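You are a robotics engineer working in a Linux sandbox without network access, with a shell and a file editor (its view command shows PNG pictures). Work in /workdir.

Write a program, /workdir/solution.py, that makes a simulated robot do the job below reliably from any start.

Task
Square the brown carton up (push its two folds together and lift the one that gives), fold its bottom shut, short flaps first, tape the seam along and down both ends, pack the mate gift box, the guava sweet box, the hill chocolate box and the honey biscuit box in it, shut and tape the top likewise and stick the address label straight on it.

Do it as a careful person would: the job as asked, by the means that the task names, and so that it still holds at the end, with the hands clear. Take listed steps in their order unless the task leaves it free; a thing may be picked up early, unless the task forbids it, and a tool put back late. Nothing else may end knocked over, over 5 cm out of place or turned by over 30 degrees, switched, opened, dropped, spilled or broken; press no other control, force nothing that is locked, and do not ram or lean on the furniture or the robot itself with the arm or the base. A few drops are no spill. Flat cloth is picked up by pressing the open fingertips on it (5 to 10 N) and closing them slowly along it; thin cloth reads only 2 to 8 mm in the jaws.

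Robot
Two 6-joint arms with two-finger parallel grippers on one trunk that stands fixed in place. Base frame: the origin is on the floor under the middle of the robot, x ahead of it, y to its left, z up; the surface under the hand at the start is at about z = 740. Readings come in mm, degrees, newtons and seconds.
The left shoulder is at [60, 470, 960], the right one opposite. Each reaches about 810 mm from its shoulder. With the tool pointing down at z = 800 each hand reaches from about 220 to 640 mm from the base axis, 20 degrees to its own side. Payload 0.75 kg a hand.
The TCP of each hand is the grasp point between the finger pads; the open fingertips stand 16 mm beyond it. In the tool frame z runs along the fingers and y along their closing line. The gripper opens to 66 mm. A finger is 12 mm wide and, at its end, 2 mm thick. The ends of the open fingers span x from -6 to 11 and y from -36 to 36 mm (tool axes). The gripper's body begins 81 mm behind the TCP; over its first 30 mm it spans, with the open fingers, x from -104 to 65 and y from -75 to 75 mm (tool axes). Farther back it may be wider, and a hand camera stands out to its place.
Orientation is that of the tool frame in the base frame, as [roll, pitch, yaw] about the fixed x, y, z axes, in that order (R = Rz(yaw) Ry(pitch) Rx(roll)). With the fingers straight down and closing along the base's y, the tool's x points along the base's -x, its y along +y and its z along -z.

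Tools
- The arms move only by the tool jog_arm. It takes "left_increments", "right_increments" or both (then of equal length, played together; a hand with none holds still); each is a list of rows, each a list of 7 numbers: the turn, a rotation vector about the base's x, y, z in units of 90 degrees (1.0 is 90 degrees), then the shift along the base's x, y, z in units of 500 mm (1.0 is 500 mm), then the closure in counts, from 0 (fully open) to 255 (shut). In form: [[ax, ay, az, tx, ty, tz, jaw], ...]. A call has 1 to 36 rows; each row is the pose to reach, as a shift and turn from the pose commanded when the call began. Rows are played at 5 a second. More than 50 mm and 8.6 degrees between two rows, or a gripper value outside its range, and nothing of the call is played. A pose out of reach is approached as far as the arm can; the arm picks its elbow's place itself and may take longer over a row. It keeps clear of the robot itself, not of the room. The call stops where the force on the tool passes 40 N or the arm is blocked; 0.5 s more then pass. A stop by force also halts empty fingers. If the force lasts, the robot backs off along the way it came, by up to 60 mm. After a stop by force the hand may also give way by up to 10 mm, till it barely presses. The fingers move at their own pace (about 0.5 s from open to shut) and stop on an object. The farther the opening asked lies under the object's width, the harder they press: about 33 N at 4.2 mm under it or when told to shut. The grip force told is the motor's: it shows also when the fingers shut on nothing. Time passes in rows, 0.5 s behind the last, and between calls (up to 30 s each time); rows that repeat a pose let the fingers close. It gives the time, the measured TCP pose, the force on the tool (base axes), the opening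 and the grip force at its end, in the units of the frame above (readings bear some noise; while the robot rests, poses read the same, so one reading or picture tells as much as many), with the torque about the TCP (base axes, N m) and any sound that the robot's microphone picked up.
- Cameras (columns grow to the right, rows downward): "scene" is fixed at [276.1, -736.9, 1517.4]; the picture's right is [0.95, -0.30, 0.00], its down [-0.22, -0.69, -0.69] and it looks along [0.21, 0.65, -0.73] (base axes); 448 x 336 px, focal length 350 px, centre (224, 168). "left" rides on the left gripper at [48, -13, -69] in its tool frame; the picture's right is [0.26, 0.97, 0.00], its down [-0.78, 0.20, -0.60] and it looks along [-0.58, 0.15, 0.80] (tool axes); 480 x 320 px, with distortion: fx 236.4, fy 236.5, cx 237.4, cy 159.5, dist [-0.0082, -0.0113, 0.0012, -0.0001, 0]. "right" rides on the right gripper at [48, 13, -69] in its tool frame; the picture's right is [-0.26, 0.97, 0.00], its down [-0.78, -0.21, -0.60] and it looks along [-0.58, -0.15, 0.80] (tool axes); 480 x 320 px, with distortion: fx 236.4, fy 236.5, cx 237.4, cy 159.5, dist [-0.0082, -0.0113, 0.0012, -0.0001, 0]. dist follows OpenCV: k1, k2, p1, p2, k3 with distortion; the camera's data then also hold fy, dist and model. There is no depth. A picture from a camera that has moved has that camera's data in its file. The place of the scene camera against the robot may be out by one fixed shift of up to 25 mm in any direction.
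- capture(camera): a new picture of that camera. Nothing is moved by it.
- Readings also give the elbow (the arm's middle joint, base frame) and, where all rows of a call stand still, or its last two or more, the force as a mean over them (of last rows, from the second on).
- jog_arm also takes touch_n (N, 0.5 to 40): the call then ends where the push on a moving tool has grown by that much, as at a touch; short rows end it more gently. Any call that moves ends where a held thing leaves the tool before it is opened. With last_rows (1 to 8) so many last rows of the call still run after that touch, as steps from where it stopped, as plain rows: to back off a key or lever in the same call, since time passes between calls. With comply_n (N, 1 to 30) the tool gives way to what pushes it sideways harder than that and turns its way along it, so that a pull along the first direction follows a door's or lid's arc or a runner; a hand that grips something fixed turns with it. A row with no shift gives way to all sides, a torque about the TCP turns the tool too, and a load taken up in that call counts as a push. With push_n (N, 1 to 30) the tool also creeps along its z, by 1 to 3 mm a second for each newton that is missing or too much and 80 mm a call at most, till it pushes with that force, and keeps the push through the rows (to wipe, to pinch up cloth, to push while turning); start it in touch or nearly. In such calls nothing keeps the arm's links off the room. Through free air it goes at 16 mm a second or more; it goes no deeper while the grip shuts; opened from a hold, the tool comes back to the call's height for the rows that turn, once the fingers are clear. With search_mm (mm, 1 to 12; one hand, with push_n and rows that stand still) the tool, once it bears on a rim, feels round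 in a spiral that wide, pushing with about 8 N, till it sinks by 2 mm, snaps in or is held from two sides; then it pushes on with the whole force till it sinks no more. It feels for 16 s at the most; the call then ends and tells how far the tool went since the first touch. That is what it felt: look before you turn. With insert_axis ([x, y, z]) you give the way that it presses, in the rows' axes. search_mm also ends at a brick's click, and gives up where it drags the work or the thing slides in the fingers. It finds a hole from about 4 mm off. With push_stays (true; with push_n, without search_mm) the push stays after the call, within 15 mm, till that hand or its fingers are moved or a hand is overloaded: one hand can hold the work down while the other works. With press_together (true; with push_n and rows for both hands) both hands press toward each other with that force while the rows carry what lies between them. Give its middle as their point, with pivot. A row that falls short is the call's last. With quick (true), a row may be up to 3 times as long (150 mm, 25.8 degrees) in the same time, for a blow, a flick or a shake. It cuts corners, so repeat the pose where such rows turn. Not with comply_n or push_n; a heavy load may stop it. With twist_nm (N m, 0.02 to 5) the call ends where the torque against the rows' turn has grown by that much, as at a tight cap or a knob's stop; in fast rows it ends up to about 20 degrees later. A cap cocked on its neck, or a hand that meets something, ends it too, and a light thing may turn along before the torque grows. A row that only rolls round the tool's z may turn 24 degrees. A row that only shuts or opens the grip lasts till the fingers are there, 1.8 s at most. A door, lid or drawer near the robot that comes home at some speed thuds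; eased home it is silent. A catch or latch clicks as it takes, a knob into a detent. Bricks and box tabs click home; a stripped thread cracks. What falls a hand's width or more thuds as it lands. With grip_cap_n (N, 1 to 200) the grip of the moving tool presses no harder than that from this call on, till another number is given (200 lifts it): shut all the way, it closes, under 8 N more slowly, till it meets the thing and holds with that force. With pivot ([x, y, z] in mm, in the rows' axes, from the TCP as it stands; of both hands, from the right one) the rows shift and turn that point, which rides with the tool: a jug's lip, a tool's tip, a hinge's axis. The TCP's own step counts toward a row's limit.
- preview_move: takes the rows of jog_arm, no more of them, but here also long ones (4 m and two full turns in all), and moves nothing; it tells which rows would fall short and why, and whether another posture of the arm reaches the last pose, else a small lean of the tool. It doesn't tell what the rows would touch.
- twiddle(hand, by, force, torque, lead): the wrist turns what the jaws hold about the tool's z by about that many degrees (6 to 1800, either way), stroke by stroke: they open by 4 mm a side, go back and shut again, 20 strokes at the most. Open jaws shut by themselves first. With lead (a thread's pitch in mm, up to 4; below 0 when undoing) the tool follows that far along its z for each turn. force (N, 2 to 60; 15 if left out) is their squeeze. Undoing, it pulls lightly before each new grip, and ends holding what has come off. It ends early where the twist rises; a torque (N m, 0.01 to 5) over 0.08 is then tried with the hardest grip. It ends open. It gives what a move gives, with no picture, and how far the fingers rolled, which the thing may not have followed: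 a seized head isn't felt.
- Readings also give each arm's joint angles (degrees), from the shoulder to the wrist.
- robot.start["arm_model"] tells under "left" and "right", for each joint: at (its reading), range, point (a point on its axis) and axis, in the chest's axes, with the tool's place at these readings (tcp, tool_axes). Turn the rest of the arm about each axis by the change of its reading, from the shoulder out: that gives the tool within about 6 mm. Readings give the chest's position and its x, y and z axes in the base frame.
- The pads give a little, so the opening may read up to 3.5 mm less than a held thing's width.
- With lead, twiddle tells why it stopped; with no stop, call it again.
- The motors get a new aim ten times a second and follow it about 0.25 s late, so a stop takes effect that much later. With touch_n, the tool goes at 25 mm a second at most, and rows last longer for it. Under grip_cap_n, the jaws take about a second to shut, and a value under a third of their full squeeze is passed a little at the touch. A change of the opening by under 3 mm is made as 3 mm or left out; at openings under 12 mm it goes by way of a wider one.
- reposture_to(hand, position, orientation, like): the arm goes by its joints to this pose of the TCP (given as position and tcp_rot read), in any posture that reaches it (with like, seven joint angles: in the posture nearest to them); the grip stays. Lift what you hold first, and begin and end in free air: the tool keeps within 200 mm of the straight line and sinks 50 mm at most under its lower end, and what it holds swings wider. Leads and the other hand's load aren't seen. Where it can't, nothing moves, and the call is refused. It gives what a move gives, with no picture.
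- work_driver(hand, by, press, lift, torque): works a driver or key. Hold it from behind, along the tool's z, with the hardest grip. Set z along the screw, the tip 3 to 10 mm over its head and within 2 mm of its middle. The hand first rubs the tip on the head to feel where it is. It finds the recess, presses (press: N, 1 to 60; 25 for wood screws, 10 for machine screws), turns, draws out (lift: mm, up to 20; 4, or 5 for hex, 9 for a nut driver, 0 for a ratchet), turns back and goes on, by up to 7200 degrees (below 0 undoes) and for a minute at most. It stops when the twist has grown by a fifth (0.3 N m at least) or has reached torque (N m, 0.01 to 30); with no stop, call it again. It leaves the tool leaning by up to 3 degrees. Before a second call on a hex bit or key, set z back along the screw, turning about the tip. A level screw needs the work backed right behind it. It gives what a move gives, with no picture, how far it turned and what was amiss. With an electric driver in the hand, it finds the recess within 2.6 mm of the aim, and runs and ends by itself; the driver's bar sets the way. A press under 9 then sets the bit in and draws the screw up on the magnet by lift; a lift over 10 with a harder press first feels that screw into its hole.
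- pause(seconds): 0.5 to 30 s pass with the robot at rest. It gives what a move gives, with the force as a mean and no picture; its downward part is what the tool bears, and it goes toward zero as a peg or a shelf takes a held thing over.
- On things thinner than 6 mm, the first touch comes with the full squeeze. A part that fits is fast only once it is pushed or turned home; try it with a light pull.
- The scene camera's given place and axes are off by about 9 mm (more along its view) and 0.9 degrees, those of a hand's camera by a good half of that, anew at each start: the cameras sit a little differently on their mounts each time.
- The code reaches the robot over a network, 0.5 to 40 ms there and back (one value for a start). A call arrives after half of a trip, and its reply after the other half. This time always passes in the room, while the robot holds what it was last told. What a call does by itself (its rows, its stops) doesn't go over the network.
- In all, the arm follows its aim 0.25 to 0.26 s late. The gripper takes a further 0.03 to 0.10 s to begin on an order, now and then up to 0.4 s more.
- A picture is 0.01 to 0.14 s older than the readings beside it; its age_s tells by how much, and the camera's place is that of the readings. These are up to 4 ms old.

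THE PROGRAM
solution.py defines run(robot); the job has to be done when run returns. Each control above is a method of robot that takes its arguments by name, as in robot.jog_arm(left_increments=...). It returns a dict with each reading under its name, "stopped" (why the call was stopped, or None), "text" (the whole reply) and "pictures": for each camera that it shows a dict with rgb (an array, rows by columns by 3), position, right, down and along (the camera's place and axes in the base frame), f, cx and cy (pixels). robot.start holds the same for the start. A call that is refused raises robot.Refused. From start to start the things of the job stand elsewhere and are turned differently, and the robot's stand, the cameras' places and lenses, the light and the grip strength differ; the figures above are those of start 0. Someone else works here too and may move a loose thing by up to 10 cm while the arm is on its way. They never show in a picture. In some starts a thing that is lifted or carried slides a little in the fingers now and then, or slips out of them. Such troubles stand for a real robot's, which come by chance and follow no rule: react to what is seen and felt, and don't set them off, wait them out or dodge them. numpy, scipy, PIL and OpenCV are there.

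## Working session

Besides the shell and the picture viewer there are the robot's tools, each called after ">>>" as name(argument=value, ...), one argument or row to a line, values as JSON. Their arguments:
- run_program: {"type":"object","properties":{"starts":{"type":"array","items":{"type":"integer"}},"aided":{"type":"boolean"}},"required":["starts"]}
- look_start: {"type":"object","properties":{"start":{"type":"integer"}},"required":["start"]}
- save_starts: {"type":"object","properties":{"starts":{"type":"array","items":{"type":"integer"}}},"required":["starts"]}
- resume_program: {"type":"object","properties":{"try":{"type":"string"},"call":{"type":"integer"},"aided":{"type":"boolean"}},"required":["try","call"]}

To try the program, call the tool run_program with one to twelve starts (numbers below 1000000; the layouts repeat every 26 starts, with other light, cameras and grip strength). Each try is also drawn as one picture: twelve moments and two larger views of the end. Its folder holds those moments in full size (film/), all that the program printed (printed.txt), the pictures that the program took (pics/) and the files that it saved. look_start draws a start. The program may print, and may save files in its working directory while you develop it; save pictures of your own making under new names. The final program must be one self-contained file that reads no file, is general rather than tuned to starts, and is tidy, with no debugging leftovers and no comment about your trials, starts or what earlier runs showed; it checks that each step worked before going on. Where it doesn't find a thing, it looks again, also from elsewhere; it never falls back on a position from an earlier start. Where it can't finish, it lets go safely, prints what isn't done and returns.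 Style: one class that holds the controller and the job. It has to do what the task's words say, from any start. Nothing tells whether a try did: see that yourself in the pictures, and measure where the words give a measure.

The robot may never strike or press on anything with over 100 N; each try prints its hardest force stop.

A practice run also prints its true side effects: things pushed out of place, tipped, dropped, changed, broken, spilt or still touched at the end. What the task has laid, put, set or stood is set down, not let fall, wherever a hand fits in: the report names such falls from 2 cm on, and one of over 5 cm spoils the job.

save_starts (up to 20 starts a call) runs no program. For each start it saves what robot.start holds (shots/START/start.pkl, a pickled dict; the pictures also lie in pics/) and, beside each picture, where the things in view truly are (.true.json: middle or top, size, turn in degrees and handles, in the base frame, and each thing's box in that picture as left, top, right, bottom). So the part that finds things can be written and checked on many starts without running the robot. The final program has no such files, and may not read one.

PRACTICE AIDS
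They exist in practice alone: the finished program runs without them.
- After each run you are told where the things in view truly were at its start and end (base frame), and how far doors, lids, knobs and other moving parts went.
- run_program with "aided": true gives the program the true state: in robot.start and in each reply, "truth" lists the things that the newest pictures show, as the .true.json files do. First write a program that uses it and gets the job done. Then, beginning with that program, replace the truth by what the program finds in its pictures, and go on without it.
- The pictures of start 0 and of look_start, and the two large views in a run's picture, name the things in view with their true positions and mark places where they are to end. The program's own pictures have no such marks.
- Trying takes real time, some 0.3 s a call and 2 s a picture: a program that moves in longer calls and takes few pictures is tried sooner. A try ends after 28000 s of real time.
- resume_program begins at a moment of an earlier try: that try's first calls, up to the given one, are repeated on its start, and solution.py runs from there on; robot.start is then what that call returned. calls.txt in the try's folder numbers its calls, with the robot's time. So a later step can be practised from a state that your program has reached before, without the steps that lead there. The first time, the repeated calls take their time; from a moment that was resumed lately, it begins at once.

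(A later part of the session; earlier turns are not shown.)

```bash
cd /workdir; sed -n 1,420p solution.py
```

```text
"""Makes up, packs, tapes and labels a carton with two arms.

Lengths are in mm and angles in degrees. A pose is (TCP position, tool axes, opening).
The carton's own axes are `along` its seam, toward the robot, and `across` it, toward the left.
"""
import contextlib
import itertools
import re
from types import SimpleNamespace

import cv2
import numpy as np
from scipy.spatial.transform import Rotation

X, Y, Z = np.eye(3)
HANDS = LEFT, RIGHT = 'left', 'right'
SIDE = {LEFT: -1, RIGHT: 1}

# The robot.
SHOULDER = {LEFT: np.array([60.0, 470, 960]), RIGHT: np.array([60.0, -470, 960])}
UPPER_ARM, ELBOW_CRANK, FOREARM, WRIST, REACH = 305.9, 11.31, 300.0, 199.7, 590.0
JOINT_LOW = np.array([-175, -104, 33, -175, -105, -175])
JOINT_HIGH = np.array([175, 70, 178, 175, 126, 175])
OPEN, FINGERTIP = 66.0, 16.0
STICTION = np.array([.2, .15, .4, .12, .12, .2])
GIVE = np.array([.7, .43, .27, .7, .4, 2.4])  # degrees per N m
# Spread of an arm's faults: joint zeros, place of the arm, place and turn of its camera.
FAULT_SPREAD = np.array([1, .4, .4, 3, 1.5, 3, 3, 3, 3, 3.5, 3.5, 3.5, .5, .5, .5])
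EDGE_NOISE, CELL = 2.0, 4

# The things.
TABLE, TABLE_EDGE = 740.0, 225.0
HALF_LENGTH, HALF_WIDTH, WALL, FLAP = 122.0, 87.0, 101.0, 86.0
BOXES = {'mate gift box': ('green', (105, 55, 40)), 'guava sweet box': ('red', (90, 54, 34)),
         'hill chocolate box': ('purple', (100, 48, 26)), 'honey biscuit box': ('yellow', (85, 55, 40))}
BOX_POINTS = np.array([(a, b, 0) for a in np.linspace(-.5, .5, 5) for b in (-.5, 0, .5)])
LABEL, LABEL_HEIGHT = (114, 76), 75
HANDLE, BUTT, HUB, ROLLER = np.array([(-52, -17, 0), (-106, -17, 0), (37, 10.5, 0), (141.5, -50.5, 0)])
# Where the TCP holds the gun, and the tool's axes in the gun's once it has sagged in the jaws.
GUN_GRIP, GUN_SAG = np.array([-56, -17, -2.0]), Rotation.from_euler('xy', (180, -51), degrees=True).as_matrix()
GUN_REACH = np.radians(ROLLER[0] - GUN_GRIP[0])  # how far the roller goes for each degree that the gun swings in the jaws
GUN_HULL = np.array([(x, y, z) for x, y in ((153, -58), (60, -48), (-153, -28), (-153, -6), (-5, 45), (37, 63), (80, 45)) for z in (-29, 29)])
# Where both arms reach the carton well, as (x, y, yaw of `across`).
BOTTOM_SPOT, TURN_SPOT, PACK_SPOT, TOP_SPOT = (372, -90, 67), (312, -85, 85), (360, -25, 85), (392, -90, 67)
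# For each box: its place along the seam, the tool's lean toward the robot, and where along the box it is held.
STACKS = {'mate gift box': (-52, 30, 0), 'hill chocolate box': (-52, 30, 0),
          'guava sweet box': (60, -3, -18), 'honey biscuit box': (60, -3, -18)}
# Colours as log(red / green) and log(blue / green), less those of the table.
TINTS = [('table', 0, 0), ('table', .07, -.09), ('table', -.05, .07), ('grey', .17, .22), ('grey', .1, .36),
         ('green', -.27, -.2), ('red', 1.1, .27), ('red', .75, .27), ('purple', .48, .68),
         ('yellow', .3, -.5), ('yellow', .5, -.7), ('card', .38, -.06), ('card', .53, -.2),
         ('orange', .8, -.15), ('orange', .8, -.55)]


def vec(*parts):
    return np.array(parts, float)


def norm(v):
    return float(np.linalg.norm(v))


def unit(v):
    return v / (norm(v) + 1e-12)


def wrap(angle, period=360):
    return (angle + period / 2) % period - period / 2


def sin(angle):
    return np.sin(np.radians(angle))


def cos(angle):
    return np.cos(np.radians(angle))


def heading(yaw):
    return vec(cos(yaw), sin(yaw), 0)


def yaw_of(v):
    return np.degrees(np.arctan2(v[1], v[0]))


def turn(rotation_vector):
    return cv2.Rodrigues(np.radians(rotation_vector))[0]


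def turn_of(matrix):
    return Rotation.from_matrix(matrix).as_rotvec(degrees=True)


def axes(z, x):
    """Tool axes with the fingers along z and the camera's side toward x."""
    z = unit(z)
    y = unit(np.cross(z, x))
    return np.column_stack([np.cross(y, z), y, z])


def leaning(camera_side, *leans):
    """Axes of a tool that points down and leans by each (direction, angle)."""
    return axes(-Z - sum(way * sin(angle) / cos(angle) for way, angle in leans), camera_side)


def tips_at(point, tool, opening, side=0):
    """The pose with the fingertips' middle (or, by `side`, one fingertip) at a point."""
    return point - tool @ vec(0, side * opening / 2, FINGERTIP), tool, opening


def shifted(pose, shift=0, opening=None):
    return pose[0] + shift, pose[1], pose[2] if opening is None else opening


def backed(pose, distance, opening=None):
    return shifted(pose, -distance * pose[1][:, 2], opening)


def raised(pose):
    return shifted(backed(pose, 25), 35 * Z)


def between(a, b, share):
    return a[0] + (b[0] - a[0]) * share, turn(turn_of(b[1] @ a[1].T) * share) @ a[1], b[2]


def steps(a, b, step, swing):
    return max(norm(b[0] - a[0]) / step, norm(turn_of(b[1] @ a[1].T)) / swing)


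def watching(hand, eye, target, roll=0, opening=OPEN):
    """The pose from which a hand's camera sees a target just clear of the fingertips."""
    tool = axes(target - eye, (SHOULDER[hand] - eye) * (1, 1, 0) - 400 * Z) @ turn(Z * roll) @ turn(Y * 22)
    return eye - tool @ vec(48, 13 * SIDE[hand], -69), tool, opening


def forward(hand, q):
    """TCP, tool axes and elbow at these joint angles."""
    side = SIDE[hand]
    upper = turn(Z * side * q[0]) @ turn(Y * (q[1] + ELBOW_CRANK))
    lower = upper @ turn(Y * (q[2] - ELBOW_CRANK))
    tool = lower @ turn(Z * side * q[3]) @ turn(Y * q[4]) @ turn(Z * side * q[5])
    elbow = SHOULDER[hand] + upper[:, 2] * UPPER_ARM
    return elbow + lower[:, 2] * FOREARM + tool[:, 2] * WRIST, tool, elbow


def inverse(hand, pose, flipped=False):
    """Joint angles for a pose; the arm is stretched toward one that is out of reach."""
    side = SIDE[hand]
    wrist = pose[0] - pose[1][:, 2] * WRIST - SHOULDER[hand]
    bend = np.degrees(np.arccos(np.clip((wrist @ wrist - UPPER_ARM ** 2 - FOREARM ** 2)
                                        / (2 * UPPER_ARM * FOREARM), -1, 1)))
    lean = yaw_of((wrist[2], norm(wrist[:2]))) - yaw_of((UPPER_ARM + FOREARM * cos(bend), FOREARM * sin(bend)))
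    m = (turn(Z * yaw_of(wrist)) @ turn(Y * (lean + bend))).T @ pose[1]
    roll, pitch, spin = yaw_of(m[:, 2]), np.degrees(np.arccos(np.clip(m[2, 2], -1, 1))), yaw_of((-m[2, 0], m[2, 1]))
    if flipped:
        roll, pitch, spin = wrap(roll + 180), -pitch, wrap(spin + 180)
    return vec(side * yaw_of(wrist), lean - ELBOW_CRANK, bend + ELBOW_CRANK, side * roll, pitch, side * spin)


def nudged(hand, pose, q, change):
    """A pose after a small change of its joint angles `q`."""
    (a, a_tool, _), (b, b_tool, _) = forward(hand, q), forward(hand, q + change)
    return pose[0] + b - a, b_tool @ a_tool.T @ pose[1], pose[2]


def sag(q):
    """How far the joints give under the arm's own weight."""
    return vec(0, sin(q[1] + ELBOW_CRANK) + .43 * sin(q[1] + q[2]), .62 * sin(q[1] + q[2]), 0, 0, 0)


def pressing(hand, pose, force):
    """The pose to aim at so that the soft joints put a force on the fingertips at a pose."""
    q = inverse(hand, pose)
    tips = np.array([backed(nudged(hand, pose, q, d), -FINGERTIP)[0] for d in np.eye(6)]) - backed(pose, -FINGERTIP)[0]
    return nudged(hand, pose, q, GIVE * np.degrees(tips @ force) / 1000)


def leeway(hand, pose, flipped=False):
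    """Degrees between a pose and the nearest joint limit; below zero it is out of reach."""
    q = inverse(hand, pose, flipped)
    spare = REACH - norm(pose[0] - pose[1][:, 2] * WRIST - SHOULDER[hand])
    return min((q - JOINT_LOW).min(), (JOINT_HIGH - q).min(), spare / 2)


def hull(opening):
    """Points on the outside of the gripper, in tool axes."""
    points = [(x * (6 + .4 * min(d, 57)), y * (opening / 2 + 2 + .5 * min(d, 57)), d)
              for d in (0, 15, 30, 52, 75) for x in (-1, 1) for y in (-1, 1)]
    points += itertools.product((-22, 22), (-75, -38, 0, 38, 75), (92, 121))
    points += itertools.product((-122, -85, -50), (-25, 25), (109, 156))
    points += itertools.product((42, 72), (-22, 22), (83, 110))
    points += itertools.product((-30, 30), (-30, 30), (160, 200, 240))
    return np.array(points) * (1, 1, -1) + Z * FINGERTIP


def block(foot, yaw, size):
    """An upright block as (middle, axes, half size)."""
    return vec(*foot) + Z * size[2] / 2, turn(Z * yaw), vec(*size) / 2


def askew(size, x, y, z, yaw, roll, pitch):
    """A block that is tilted about its middle."""
    middle, frame, half = block((x, y, z), yaw, size)
    return middle, frame @ turn(Y * pitch) @ turn(X * roll), half


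def box_at(size, x, y, yaw, z=TABLE, roll=0, pitch=0):
    """A box by the middle of its underside; one that is propped up on something is higher, and may be tilted."""
    return SimpleNamespace(size=size, foot=vec(x, y, z), yaw=yaw, roll=roll, pitch=pitch)


def clearance(points, blocks):
    """Least distance from points to blocks, negative inside."""
    return min((np.abs((points - middle) @ frame) - half).max(1).min() for middle, frame, half in blocks)


def quad(corner, a, b):
    return np.array([corner, corner + a, corner + a + b, corner + b])


def plate(middle, a, b):
    return quad(middle - a / 2 - b / 2, a, b)


def faces(middle, frame, half):
    """The top and the sides of a block."""
    a, b, c = (frame * half).T
    return np.array([plate(middle + c, 2 * a, 2 * b)] + [plate(middle + s * u, 2 * v, 2 * c)
                                                         for u, v in ((a, b), (b, a)) for s in (-1, 1)])


def flat_shape(x, y, yaw, gape=0):
    """The flat carton, by the middle of its left fold, the way to the right one, and how far its sheets gape."""
    fold, u, w = vec(x, y, TABLE), heading(yaw), heading(yaw + 90)
    sheets = (2, 170, 267, 10.5, 0, 1), (170, 410, 275, 13, 1, 0), (2, 240, 274, 3, 0, 0), (240, 410, 267, 6, 0, 1)
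    return np.array([quad(fold + u * a + Z * (z + up * gape) - w * width / 2, u * (b - a) + Z * rise * gape, w * width)
                     for a, b, width, z, up, rise in sheets])


def tube_shape(x, y, yaw, angle):
    """The opened carton on its side, given like the flat one, with the angle at its right foot."""
    u, w = heading(yaw), heading(yaw + 90)
    foot, floor, wall = vec(x, y, TABLE + 2), u * 2 * HALF_LENGTH, (u * cos(angle) + Z * sin(angle)) * 2 * HALF_WIDTH
    return np.array([plate(foot + floor / 2 + k * (wall + 2 * Z), floor, w * 275) for k in (0, 1)]
                    + [plate(foot + wall / 2 + k * floor + (4 * k - 2) * u, wall, w * 267) for k in (0, 1)])


def carton_shape(rim, x, y, yaw, shear, near, far, back, front):
    """The standing carton, with its flaps folded in by the four angles."""
    a, b, quads = heading(yaw + 90) * (HALF_LENGTH + 1.5), heading(yaw + shear) * (HALF_WIDTH + 1.5), []
    quads.append(plate(vec(x, y, TABLE), 2 * a, 2 * b))
    for out, side, top, angle in (a, b, rim - 4, near), (-a, b, rim - 4, far), (b, a, rim, back), (-b, a, rim, front):
        inward = unit(np.cross(np.cross(out, side), side))
        quads.append(quad(vec(x, y, TABLE) + out - side, 2 * side, Z * (top - TABLE)))
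        width = side - 3 * unit(side)
        quads.append(quad(vec(x, y, top) + out - width, 2 * width, FLAP * (Z * cos(angle) + inward * sin(angle))))
    return np.array(quads)


def on_gun(points, x, y, yaw, side):
    """Where points of the gun are when it lies on the table."""
    return points * vec(1, side, side) @ turn(Z * yaw).T + (x, y, TABLE + 29)


def gun_shape(x, y, yaw, side):
    """The red parts of the tape gun: its handle and the hub of the roll, which a plate covers on one side."""
    if side < 0:
        return on_gun(faces(vec(-101, -17, 0), np.eye(3), vec(52, 11, 15)), x, y, yaw, side)
    rim = [HUB + 36 * heading(a) + 27 * Z for a in range(0, 360, 20)]
    hub = [[HUB + 27 * Z, rim[k - 2], rim[k - 1], rim[k]] for k in range(0, 18, 2)]
    return on_gun(np.vstack([faces(vec(-93, -17, 0), np.eye(3), vec(60, 11, 15)), hub]), x, y, yaw, side)


def tape_shape(roller, frame):
    """The side of the gun's roll, and of the tape from there round the roller, that faces the carton."""
    bends = [HUB - ROLLER + 52 * heading(a) for a in (170, 220, 270)] + [11 * heading(a) for a in (265, 330)]
    return np.array([quad(a - 23 * Z, b - a, 46 * Z) for a, b in zip(bends, bends[1:])]) @ frame.T + roller


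def label_shape(x, y, z, yaw, droop):
    """The label by the middle of its held end; the farther from there, the more steeply it hangs."""
    pieces = [LABEL[0] / 4 * (heading(yaw) * cos(droop * share) - Z * sin(droop * share)) for share in (0, .6, .9, 1)]
    return np.array([plate(vec(x, y, z) + end - piece / 2, piece, LABEL[1] * heading(yaw + 90))
                     for piece, end in zip(pieces, np.cumsum(pieces, 0))])


def outline(quads, shape):
    """Points on the outline of quads in a picture, as (face, edge, share of it, outward normal)."""
    sides = np.roll(quads, -1, 1) - quads
    length = np.linalg.norm(sides, axis=2)
    counts = np.clip(length // 5, 1, 60).astype(int).ravel()
    face, edge = np.divmod(np.repeat(np.arange(len(counts)), counts), 4)
    share = np.concatenate([(np.arange(n) + .5) / n for n in counts])
    point = quads[face, edge] + share[:, None] * sides[face, edge]
    normal = sides[face, edge][:, ::-1] * (1, -1) / (length[face, edge, None] + 1e-9)

    def covered(p):
        offset = p[:, None, None] - quads
        cross = sides[..., 0] * offset[..., 1] - sides[..., 1] * offset[..., 0]
        return ((cross > 0).all(2) | (cross < 0).all(2)).any(1)

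    ahead, behind = covered(point + .4 * normal), covered(point - .4 * normal)
    keep = (ahead != behind) & (point > 5).all(1) & (point < vec(shape[1], shape[0]) - 6).all(1)
    return face[keep], edge[keep], share[keep], (normal * np.where(ahead, -1, 1)[:, None])[keep]


def sample(image, pixels):
    pixels = pixels.astype(np.float32)
    return cv2.remap(image, pixels[..., 0], pixels[..., 1], cv2.INTER_LINEAR)


class CartonJob:
    """The controller and the job. A step that cannot be done raises RuntimeError."""

    def __init__(self, robot):
        self.robot, self.now = robot, robot.start
        self.fault = {h: np.zeros(15) for h in HANDS}
        self.goal, self.lead, self.aim, self.command, self.drift = {}, {}, {}, {}, {}
        for hand in HANDS:
            self.take_up(hand, self.unsagged(hand))
        self.load = {h: np.zeros((0, 3)) for h in HANDS}
        self.table_tint = {h: vec(-.18, -.22) for h in HANDS}
        self.cells = np.stack(np.broadcast_arrays(*np.mgrid[140:800:CELL, -820:520:CELL], TABLE), -1)
        self.obstacles = {'table': block((400, 0, TABLE - 100), 0, (2000, 3000, 100)),
                          'stand': block((0, 0, 0), 0, (376, 1230, 833))}
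        self.obstacles.update({h + ' shoulder': block(SHOULDER[h] * (1, 1, 0), 0, (160, 130, 940)) for h in HANDS})
        self.floor = self.tabletop = self.keep_free = self.flat = self.tube = self.carton = self.gun_home = self.label = None
        self.gun = vec(450, -520, 0, 0)  # x, y, yaw, and 1 if its hub is up, -1 if down, 0 if it has yet to be found
        self.boxes, self.packed, self.heard, self.unsure, self.owed = {}, [], '', set(), {}
        self.ajar = self.gun_aside = self.gun_swing = 0

    # Moving

    def joints(self, hand):
        return np.delete(self.now[hand + '_joint angles'], 2)

    def read(self, hand):
        """The pose that the motors tell."""
        tool = Rotation.from_euler('xyz', self.now[hand + '_tcp_rot'], degrees=True).as_matrix()
        return vec(*self.now[hand + '_position']), tool, self.now[hand + '_grip_width']

    def unsagged(self, hand):
        """The command that would hold the hand where it is."""
        return nudged(hand, self.read(hand), self.joints(hand), -sag(self.joints(hand)))

    def flipped(self, hand):
        return self.joints(hand)[4] < 0

    def corrected(self, hand, pose, sign, flipped=None):
        """Turns a motor pose into the true one (sign 1), or a true one into the motors' (sign -1)."""
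        fault = sign * self.fault[hand]
        q = inverse(hand, pose, self.flipped(hand) if flipped is None else flipped)
        return shifted(nudged(hand, pose, q, fault[:6]), fault[6:9])

    def pose(self, hand):
        return self.corrected(hand, self.read(hand), 1)

    def tips(self, hand, side=0):
        position, tool, opening = self.pose(hand)
        return position + tool @ vec(0, side * opening / 2, FINGERTIP)

    def lag(self, hand):
        return self.goal[hand][0] - self.pose(hand)[0]

    def force(self, hand):
        return vec(*self.now.get(hand + '_mean force', self.now[hand + '_force']))

    def holds(self, hand, width, play=5):
        return abs(self.read(hand)[2] + 1 - width) < play

    def take_up(self, hand, command):
        """Starts afresh from the pose that the robot holds as its command."""
        q = inverse(hand, command, self.flipped(hand))
        self.command[hand], self.aim[hand] = command, nudged(hand, command, q, sag(q))
        self.goal[hand], self.drift[hand] = self.corrected(hand, self.aim[hand], 1), (q + sag(q), np.zeros(6))
        self.drop_lead(hand)

    def commanded(self, hand, aim):
        """The pose to command so that the joints, which sag and stick, come to a motor pose."""
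        q, (last, drift) = inverse(hand, aim, self.flipped(hand)), self.drift[hand]
        drift = np.clip(drift + (q - last) / .15, -1, 1)
        self.aim[hand], self.drift[hand] = aim, (q, drift)
        return nudged(hand, aim, q, (STICTION + vec(0, sag(q)[1] / 2, 0, 0, 0, 0)) * drift - sag(q))

    def send(self, rows, **options):
        """Plays rows of motor poses. Returns why it stopped: None, 'touch', 'slip' or 'jam'."""
        pace = 3 if 'quick' in options else 1
        queue = [{h: self.commanded(h, r[min(k, len(r) - 1)]) for h, r in rows.items()} for k in range(max(map(len, rows.values())))]
        while queue:
            part, done, queue, self.owed = [self.command], [], [self.owed | row for row in queue], {}
            for k, row in enumerate(queue):
                count = 1 + int(max(steps(part[-1][h], row[h], 49 * pace, 8.4 * pace) for h in row))
                part, done = part + [{h: between(part[-1][h], row[h], (n + 1) / count) for h in row} for n in range(count)], done + [k] * count
            increments = {h + '_increments': [np.r_[turn_of(r[h][1] @ part[0][h][1].T) / 90, (r[h][0] - part[0][h][0]) / 500,
                                                    np.clip(255 * (1 - r[h][2] / OPEN), 0, 255)].tolist()
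                                              for r in part[1:37]] for h in queue[0]}
            self.now = self.robot.jog_arm(**increments, **options)
            self.heard += ' '.join(re.findall('heard:.*', self.now['text']))
            short = re.search(r'out of reach.*?row (\d+).*short by ([\d.]+) mm', self.now['text'])
            why = self.now['stopped'] or short and float(short.group(2)) > 14 and short.group(0)
            if not why:
                k = int(short.group(1)) if short else 36
                self.command = self.command | part[:k + 1][-1]
                self.unsure.update(rows if short else ())
                queue = queue[done[k]:] if len(done) > k else []
                continue
            number = re.search(r'row (\d+)', why)
            k = int(np.clip(int(number.group(1)) if number else 1, 1, len(done)))
            self.owed = {h: queue[0].get(h, self.command[h]) for h in HANDS if h not in rows}
            self.command = self.command | part[k]
            for hand in HANDS:
                self.command[hand] = shifted(self.unsagged(hand), 0, self.command[hand][2])
                self.unsure.add(hand)
            if 'held thing' in why and not any(len(self.load[h]) for h in HANDS):
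                queue = queue[done[k - 1] + 1:] or queue[-1:]
                continue
            for hand in rows:
                self.take_up(hand, self.command[hand])
```

```bash
cd /workdir; grep -n "    def " solution.py | sed -n 14,200p | awk '{printf "%s %s | ", $1, $3}' | sed 's/(self[^ ]*//g'; echo; sed -n '/def do_job\|def work\|def run/,$p' solution.py | tail -80
```

```text
380: commanded | 387: send | 424: move | 437: go | 440: grip | 444: correct_lead | 450: settle | 459: follow | 469: feel_down | 478: drop_lead | 481: body | 486: blocks | 489: route | 491: lifted(q, | 511: travel | 541: repose | 556: resting | 561: look | 566: view_of | 601: camera | 609: project | 614: floor_map | 625: scan | 639: cover | 644: score(values): | 658: edges | 678: fit | 690: faults(v): | 693: misses(v): | 721: survey | 736: study | 751: model(v): | 769: seek_box | 773: guesses(): | 793: note_box | 796: see_boxes | 803: seek_label | 814: note_label | 819: seek_gun | 826: roll_seen(place): | 837: note_gun | 840: search | 857: box_grip | 863: free_grip | 872: packing_ends | 877: well_placed | 882: box_grips | 885: room_round | 891: parking_plan | 907: find_box | 908: seek(views): | 916: take_box | 944: carried | 954: put_box | 958: park | 962: handy(spot): | 982: drag_box | 988: spot(way, | 991: on_box(way, | 995: room(way, | 1018: make_room | 1032: overview | 1038: find_card | 1055: see_flat | 1063: see_tube | 1069: at_fold | 1074: at_folds | 1079: flat_cost | 1088: flat_spot | 1091: on_flat | 1096: drag_flat | 1098: pose(hand, | 1111: place_flat | 1128: pinch_folds | 1132: poses(*heights): | 1154: on_wall | 1163: swing_wall | 1166: raise_fold | 1183: raise_again | 1196: bend_walls | 1210: square_up | 1226: hanging | 1232: stand_up | 1265: note_carton | 1271: see_carton |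 1278: frame | 1283: spot_near | 1285: cost(place): | 1292: push_back | 1304: on_flap | 1309: on_short_flap | 1318: fold_short_flaps | 1339: wipe_short_flaps | 1344: wedged | 1350: on_long_flap | 1363: trap_short_flaps | 1381: fold_long_flaps | 1407: on_handle | 1411: on_butt | 1416: rolling | 1423: gun_margin | 1430: gun_spot | 1436: tip_gun | 1438: way(side, | 1443: room(poses): | 1463: see_gun | 1465: seek(views): | 1475: move_gun | 1479: way(end): | 1485: room(end): | 1512: lift_gun | 1514: pose(up, | 1533: take_gun | 1546: has_gun | 1551: bring_gun | 1566: put_gun | 1580: astride | 1585: beside_seam | 1590: along_seam | 1595: sight_gun | 1612: roll | 1619: start_tape | 1633: roll_on_top | 1652: roll_along | 1667: end_tape | 1676: lay_tape | 1697: taped | 1704: tape_seen | 1715: tape | 1734: at_walls | 1743: carry | 1755: turn_over | 1760: spot(place, | 1778: in_carton | 1786: pack_box | 1810: pack | 1819: at_label | 1825: on_top | 1830: take_label | 1850: see_label | 1857: stick_label | 1859: over(distance, | 1895: steps | 1896: shut(side, | 1905: let_go | 1916: run | 
    def run(self):
        steps = self.steps()
        for k, (_, step) in enumerate(steps):
            try:
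                step()
            except (RuntimeError, self.robot.Refused) as trouble:
                print(f'Stopped: {trouble}. Not done: ' + ', '.join(name for name, _ in steps[k:]) + '.')
                with contextlib.suppress(RuntimeError, self.robot.Refused):
                    self.let_go()
                return
        print('The carton is packed, taped and labelled.')


def run(robot):
    CartonJob(robot).run()
```

```bash
cd /workdir; for s in $(seq 71 82); do d=runs/119_start$s; echo "== $s: $(ls $d/pics/*.png | sed 's#.*/##; s/.png//; s/_left/L/; s/_right/R/; s/_scene/S/' | tr '\n' ' ')"; done
```

```text
== 71: 000L 000R 000S 002L 003R 005L 006R 009L 010R 012L 013R 015L 016R 019L 030L 042L 052L 054L 056L 059L 068L 070L 081L 094L 095R 105L 106R 108L 109R 130L 131R 143L 144R 171L 172R 175R 184L 194L 209L 218L 219R 253L 254R 256L 268L 281L 294L 307L 308R 332L 333R 336R 345L 355L 370L 375L 376R 378R 380R 394R 408L 409R 411L 422R 436L 437R 
== 72: 000L 000R 000S 002L 003R 005L 006R 009L 010R 012L 013R 015L 016R 019L 030L 040L 043L 044R 054L 055R 057L 058R 079L 080R 093L 094R 122L 123R 125R 136R 149L 160L 163L 177L 186L 187R 221L 222R 224L 237L 251L 263L 276L 277R 301L 302R 304R 314L 324L 327L 340L 348L 349R 351L 364R 378L 379R 
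== 73: 000L 000R 000S 002L 003R 005L 006R 009L 010R 012L 013R 015L 016R 019L 030L 042L 054L 055R 064L 065R 067L 078L 079R 082L 083R 104L 105R 119L 120R 146L 147R 150R 159L 170L 185L 194L 195R 229L 230R 232L 241L 243L 254L 266L 279L 290L 291R 316L 317R 319R 330L 340L 343L 357L 366L 367R 369L 379R 393L 394R 
== 74: 000L 000R 000S 002L 003R 005L 006R 009L 010R 012L 013R 015L 016R 019L 030L 042L 054L 055R 065L 066R 068L 079L 080R 083L 084R 106L 107R 122L 123R 150L 151R 154R 164L 175L 178L 193L 202L 203R 237L 238R 240L 252L 264L 276L 287L 288R 313L 314R 316R 327L 336L 351L 360L 361R 363L 376R 389L 390R 
== 75: 000L 000R 000S 002L 003R 005L 006R 009L 010R 012L 013R 015L 016R 019L 030L 041L 042R 052L 053R 055L 056R 076L 077R 090L 091R 118L 119R 121R 134L 145L 148L 164L 169L 170R 172R 174R 176R 178R 190R 192R 207R 222L 223R 257L 258R 260L 272L 285L 292L 294L 307L 318L 319R 343L 344R 346R 356L 366L 380L 388L 389R 391L 402R 416L 417R 
== 76: 000L 000R 000S 002L 003R 005L 006R 009L 010R 012L 013R 015L 016R 019L 030L 041L 042R 052L 053R 055L 056R 078L 079R 093L 094R 122L 123R 125R 136L 147L 150L 163L 172L 173R 207L 208R 210L 225L 238L 252L 264L 265R 291L 292R 294R 306L 316L 319L 322L 336L 345L 346R 348L 357R 371L 372R 
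== 77: 000L 000R 000S 002L 003R 005L 006R 009L 010R 012L 013R 015L 016R 019L 032L 045R 058L 069L 070R 080L 081R 084L 096L 097R 099L 100R 120L 121R 132L 133R 159L 160R 163R 174L 184L 188L 203L 212L 213R 246L 247R 250L 263L 274L 289L 302L 303R 328L 329R 331R 341L 351L 354L 367L 375L 376R 378L 389R 403L 404R 
== 78: 000L 000R 000S 002L 003R 005L 006R 009L 010R 012L 013R 015L 016R 019L 030L 041L 052L 053R 061L 062R 065L 066R 090L 091R 104L 105R 133L 134R 136R 147L 158L 172L 181L 182R 216L 217R 219L 230L 242L 254L 267L 268R 292L 293R 295R 305L 315L 328L 337L 338R 340L 352R 366L 367R 
== 79: 000L 000R 000S 002L 003R 005L 006R 009L 010R 012L 013R 015L 016R 019L 030L 044L 056L 057R 067L 068R 070L 081L 082R 085L 086R 108L 109R 121L 122R 149L 150R 152R 162R 174L 175R 177R 179R 190R 192R 200L 211L 214L 236L 237R 240R 250L 260L 275L 284L 285R 318L 319R 321L 335L 346L 360L 367L 369L 381L 382R 406L 407R 409R 420L 430L 433L 448L 456L 457R 459L 472R 485L 486R 
== 80: 000L 000R 000S 002L 003R 005L 006R 009L 010R 012L 013R 015L 016R 019L 026L 029L 031L 043L 054L 068L 069R 079L 080R 082L 093L 094R 097L 098R 117L 118R 130L 131R 157L 158R 161R 171L 182L 185L 203L 212L 213R 247L 248R 250L 263L 275L 277L 279L 293L 305L 306R 331L 332R 334R 343L 353L 367L 376L 377R 379L 392R 405L 406R 
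== 81: 000L 000R 000S 002L 003R 005L 006R 009L 010R 012L 013R 015L 016R 019L 029L 041L 052L 064L 066L 067R 070L 081L 082R 092L 093R 095L 096R 118L 119R 130L 131R 159L 160R 162R 172L 182L 186L 201L 210L 211R 245L 246R 249L 263L 273L 286L 299L 300R 325L 326R 328R 338L 348L 362L 370L 371R 373L 385R 399L 400R 
== 82: 000L 000R 000S 002L 003R 005L 006R 009L 010R 012L 013R 015L 016R 019L 031L 042L 053L 065L 066R 076L 077R 079L 080R 102L 103R 115L 116R 143L 144R 146R 156R 166L 176L 180L 194L 203L 204R 238L 239R 241L 254L 267L 281L 294L 295R 320L 321R 323R 332L 341L 345L 356L 365L 366R 368R 377L 386L 389L 402L 411L 412R 414L 425R 439L 440R 
```

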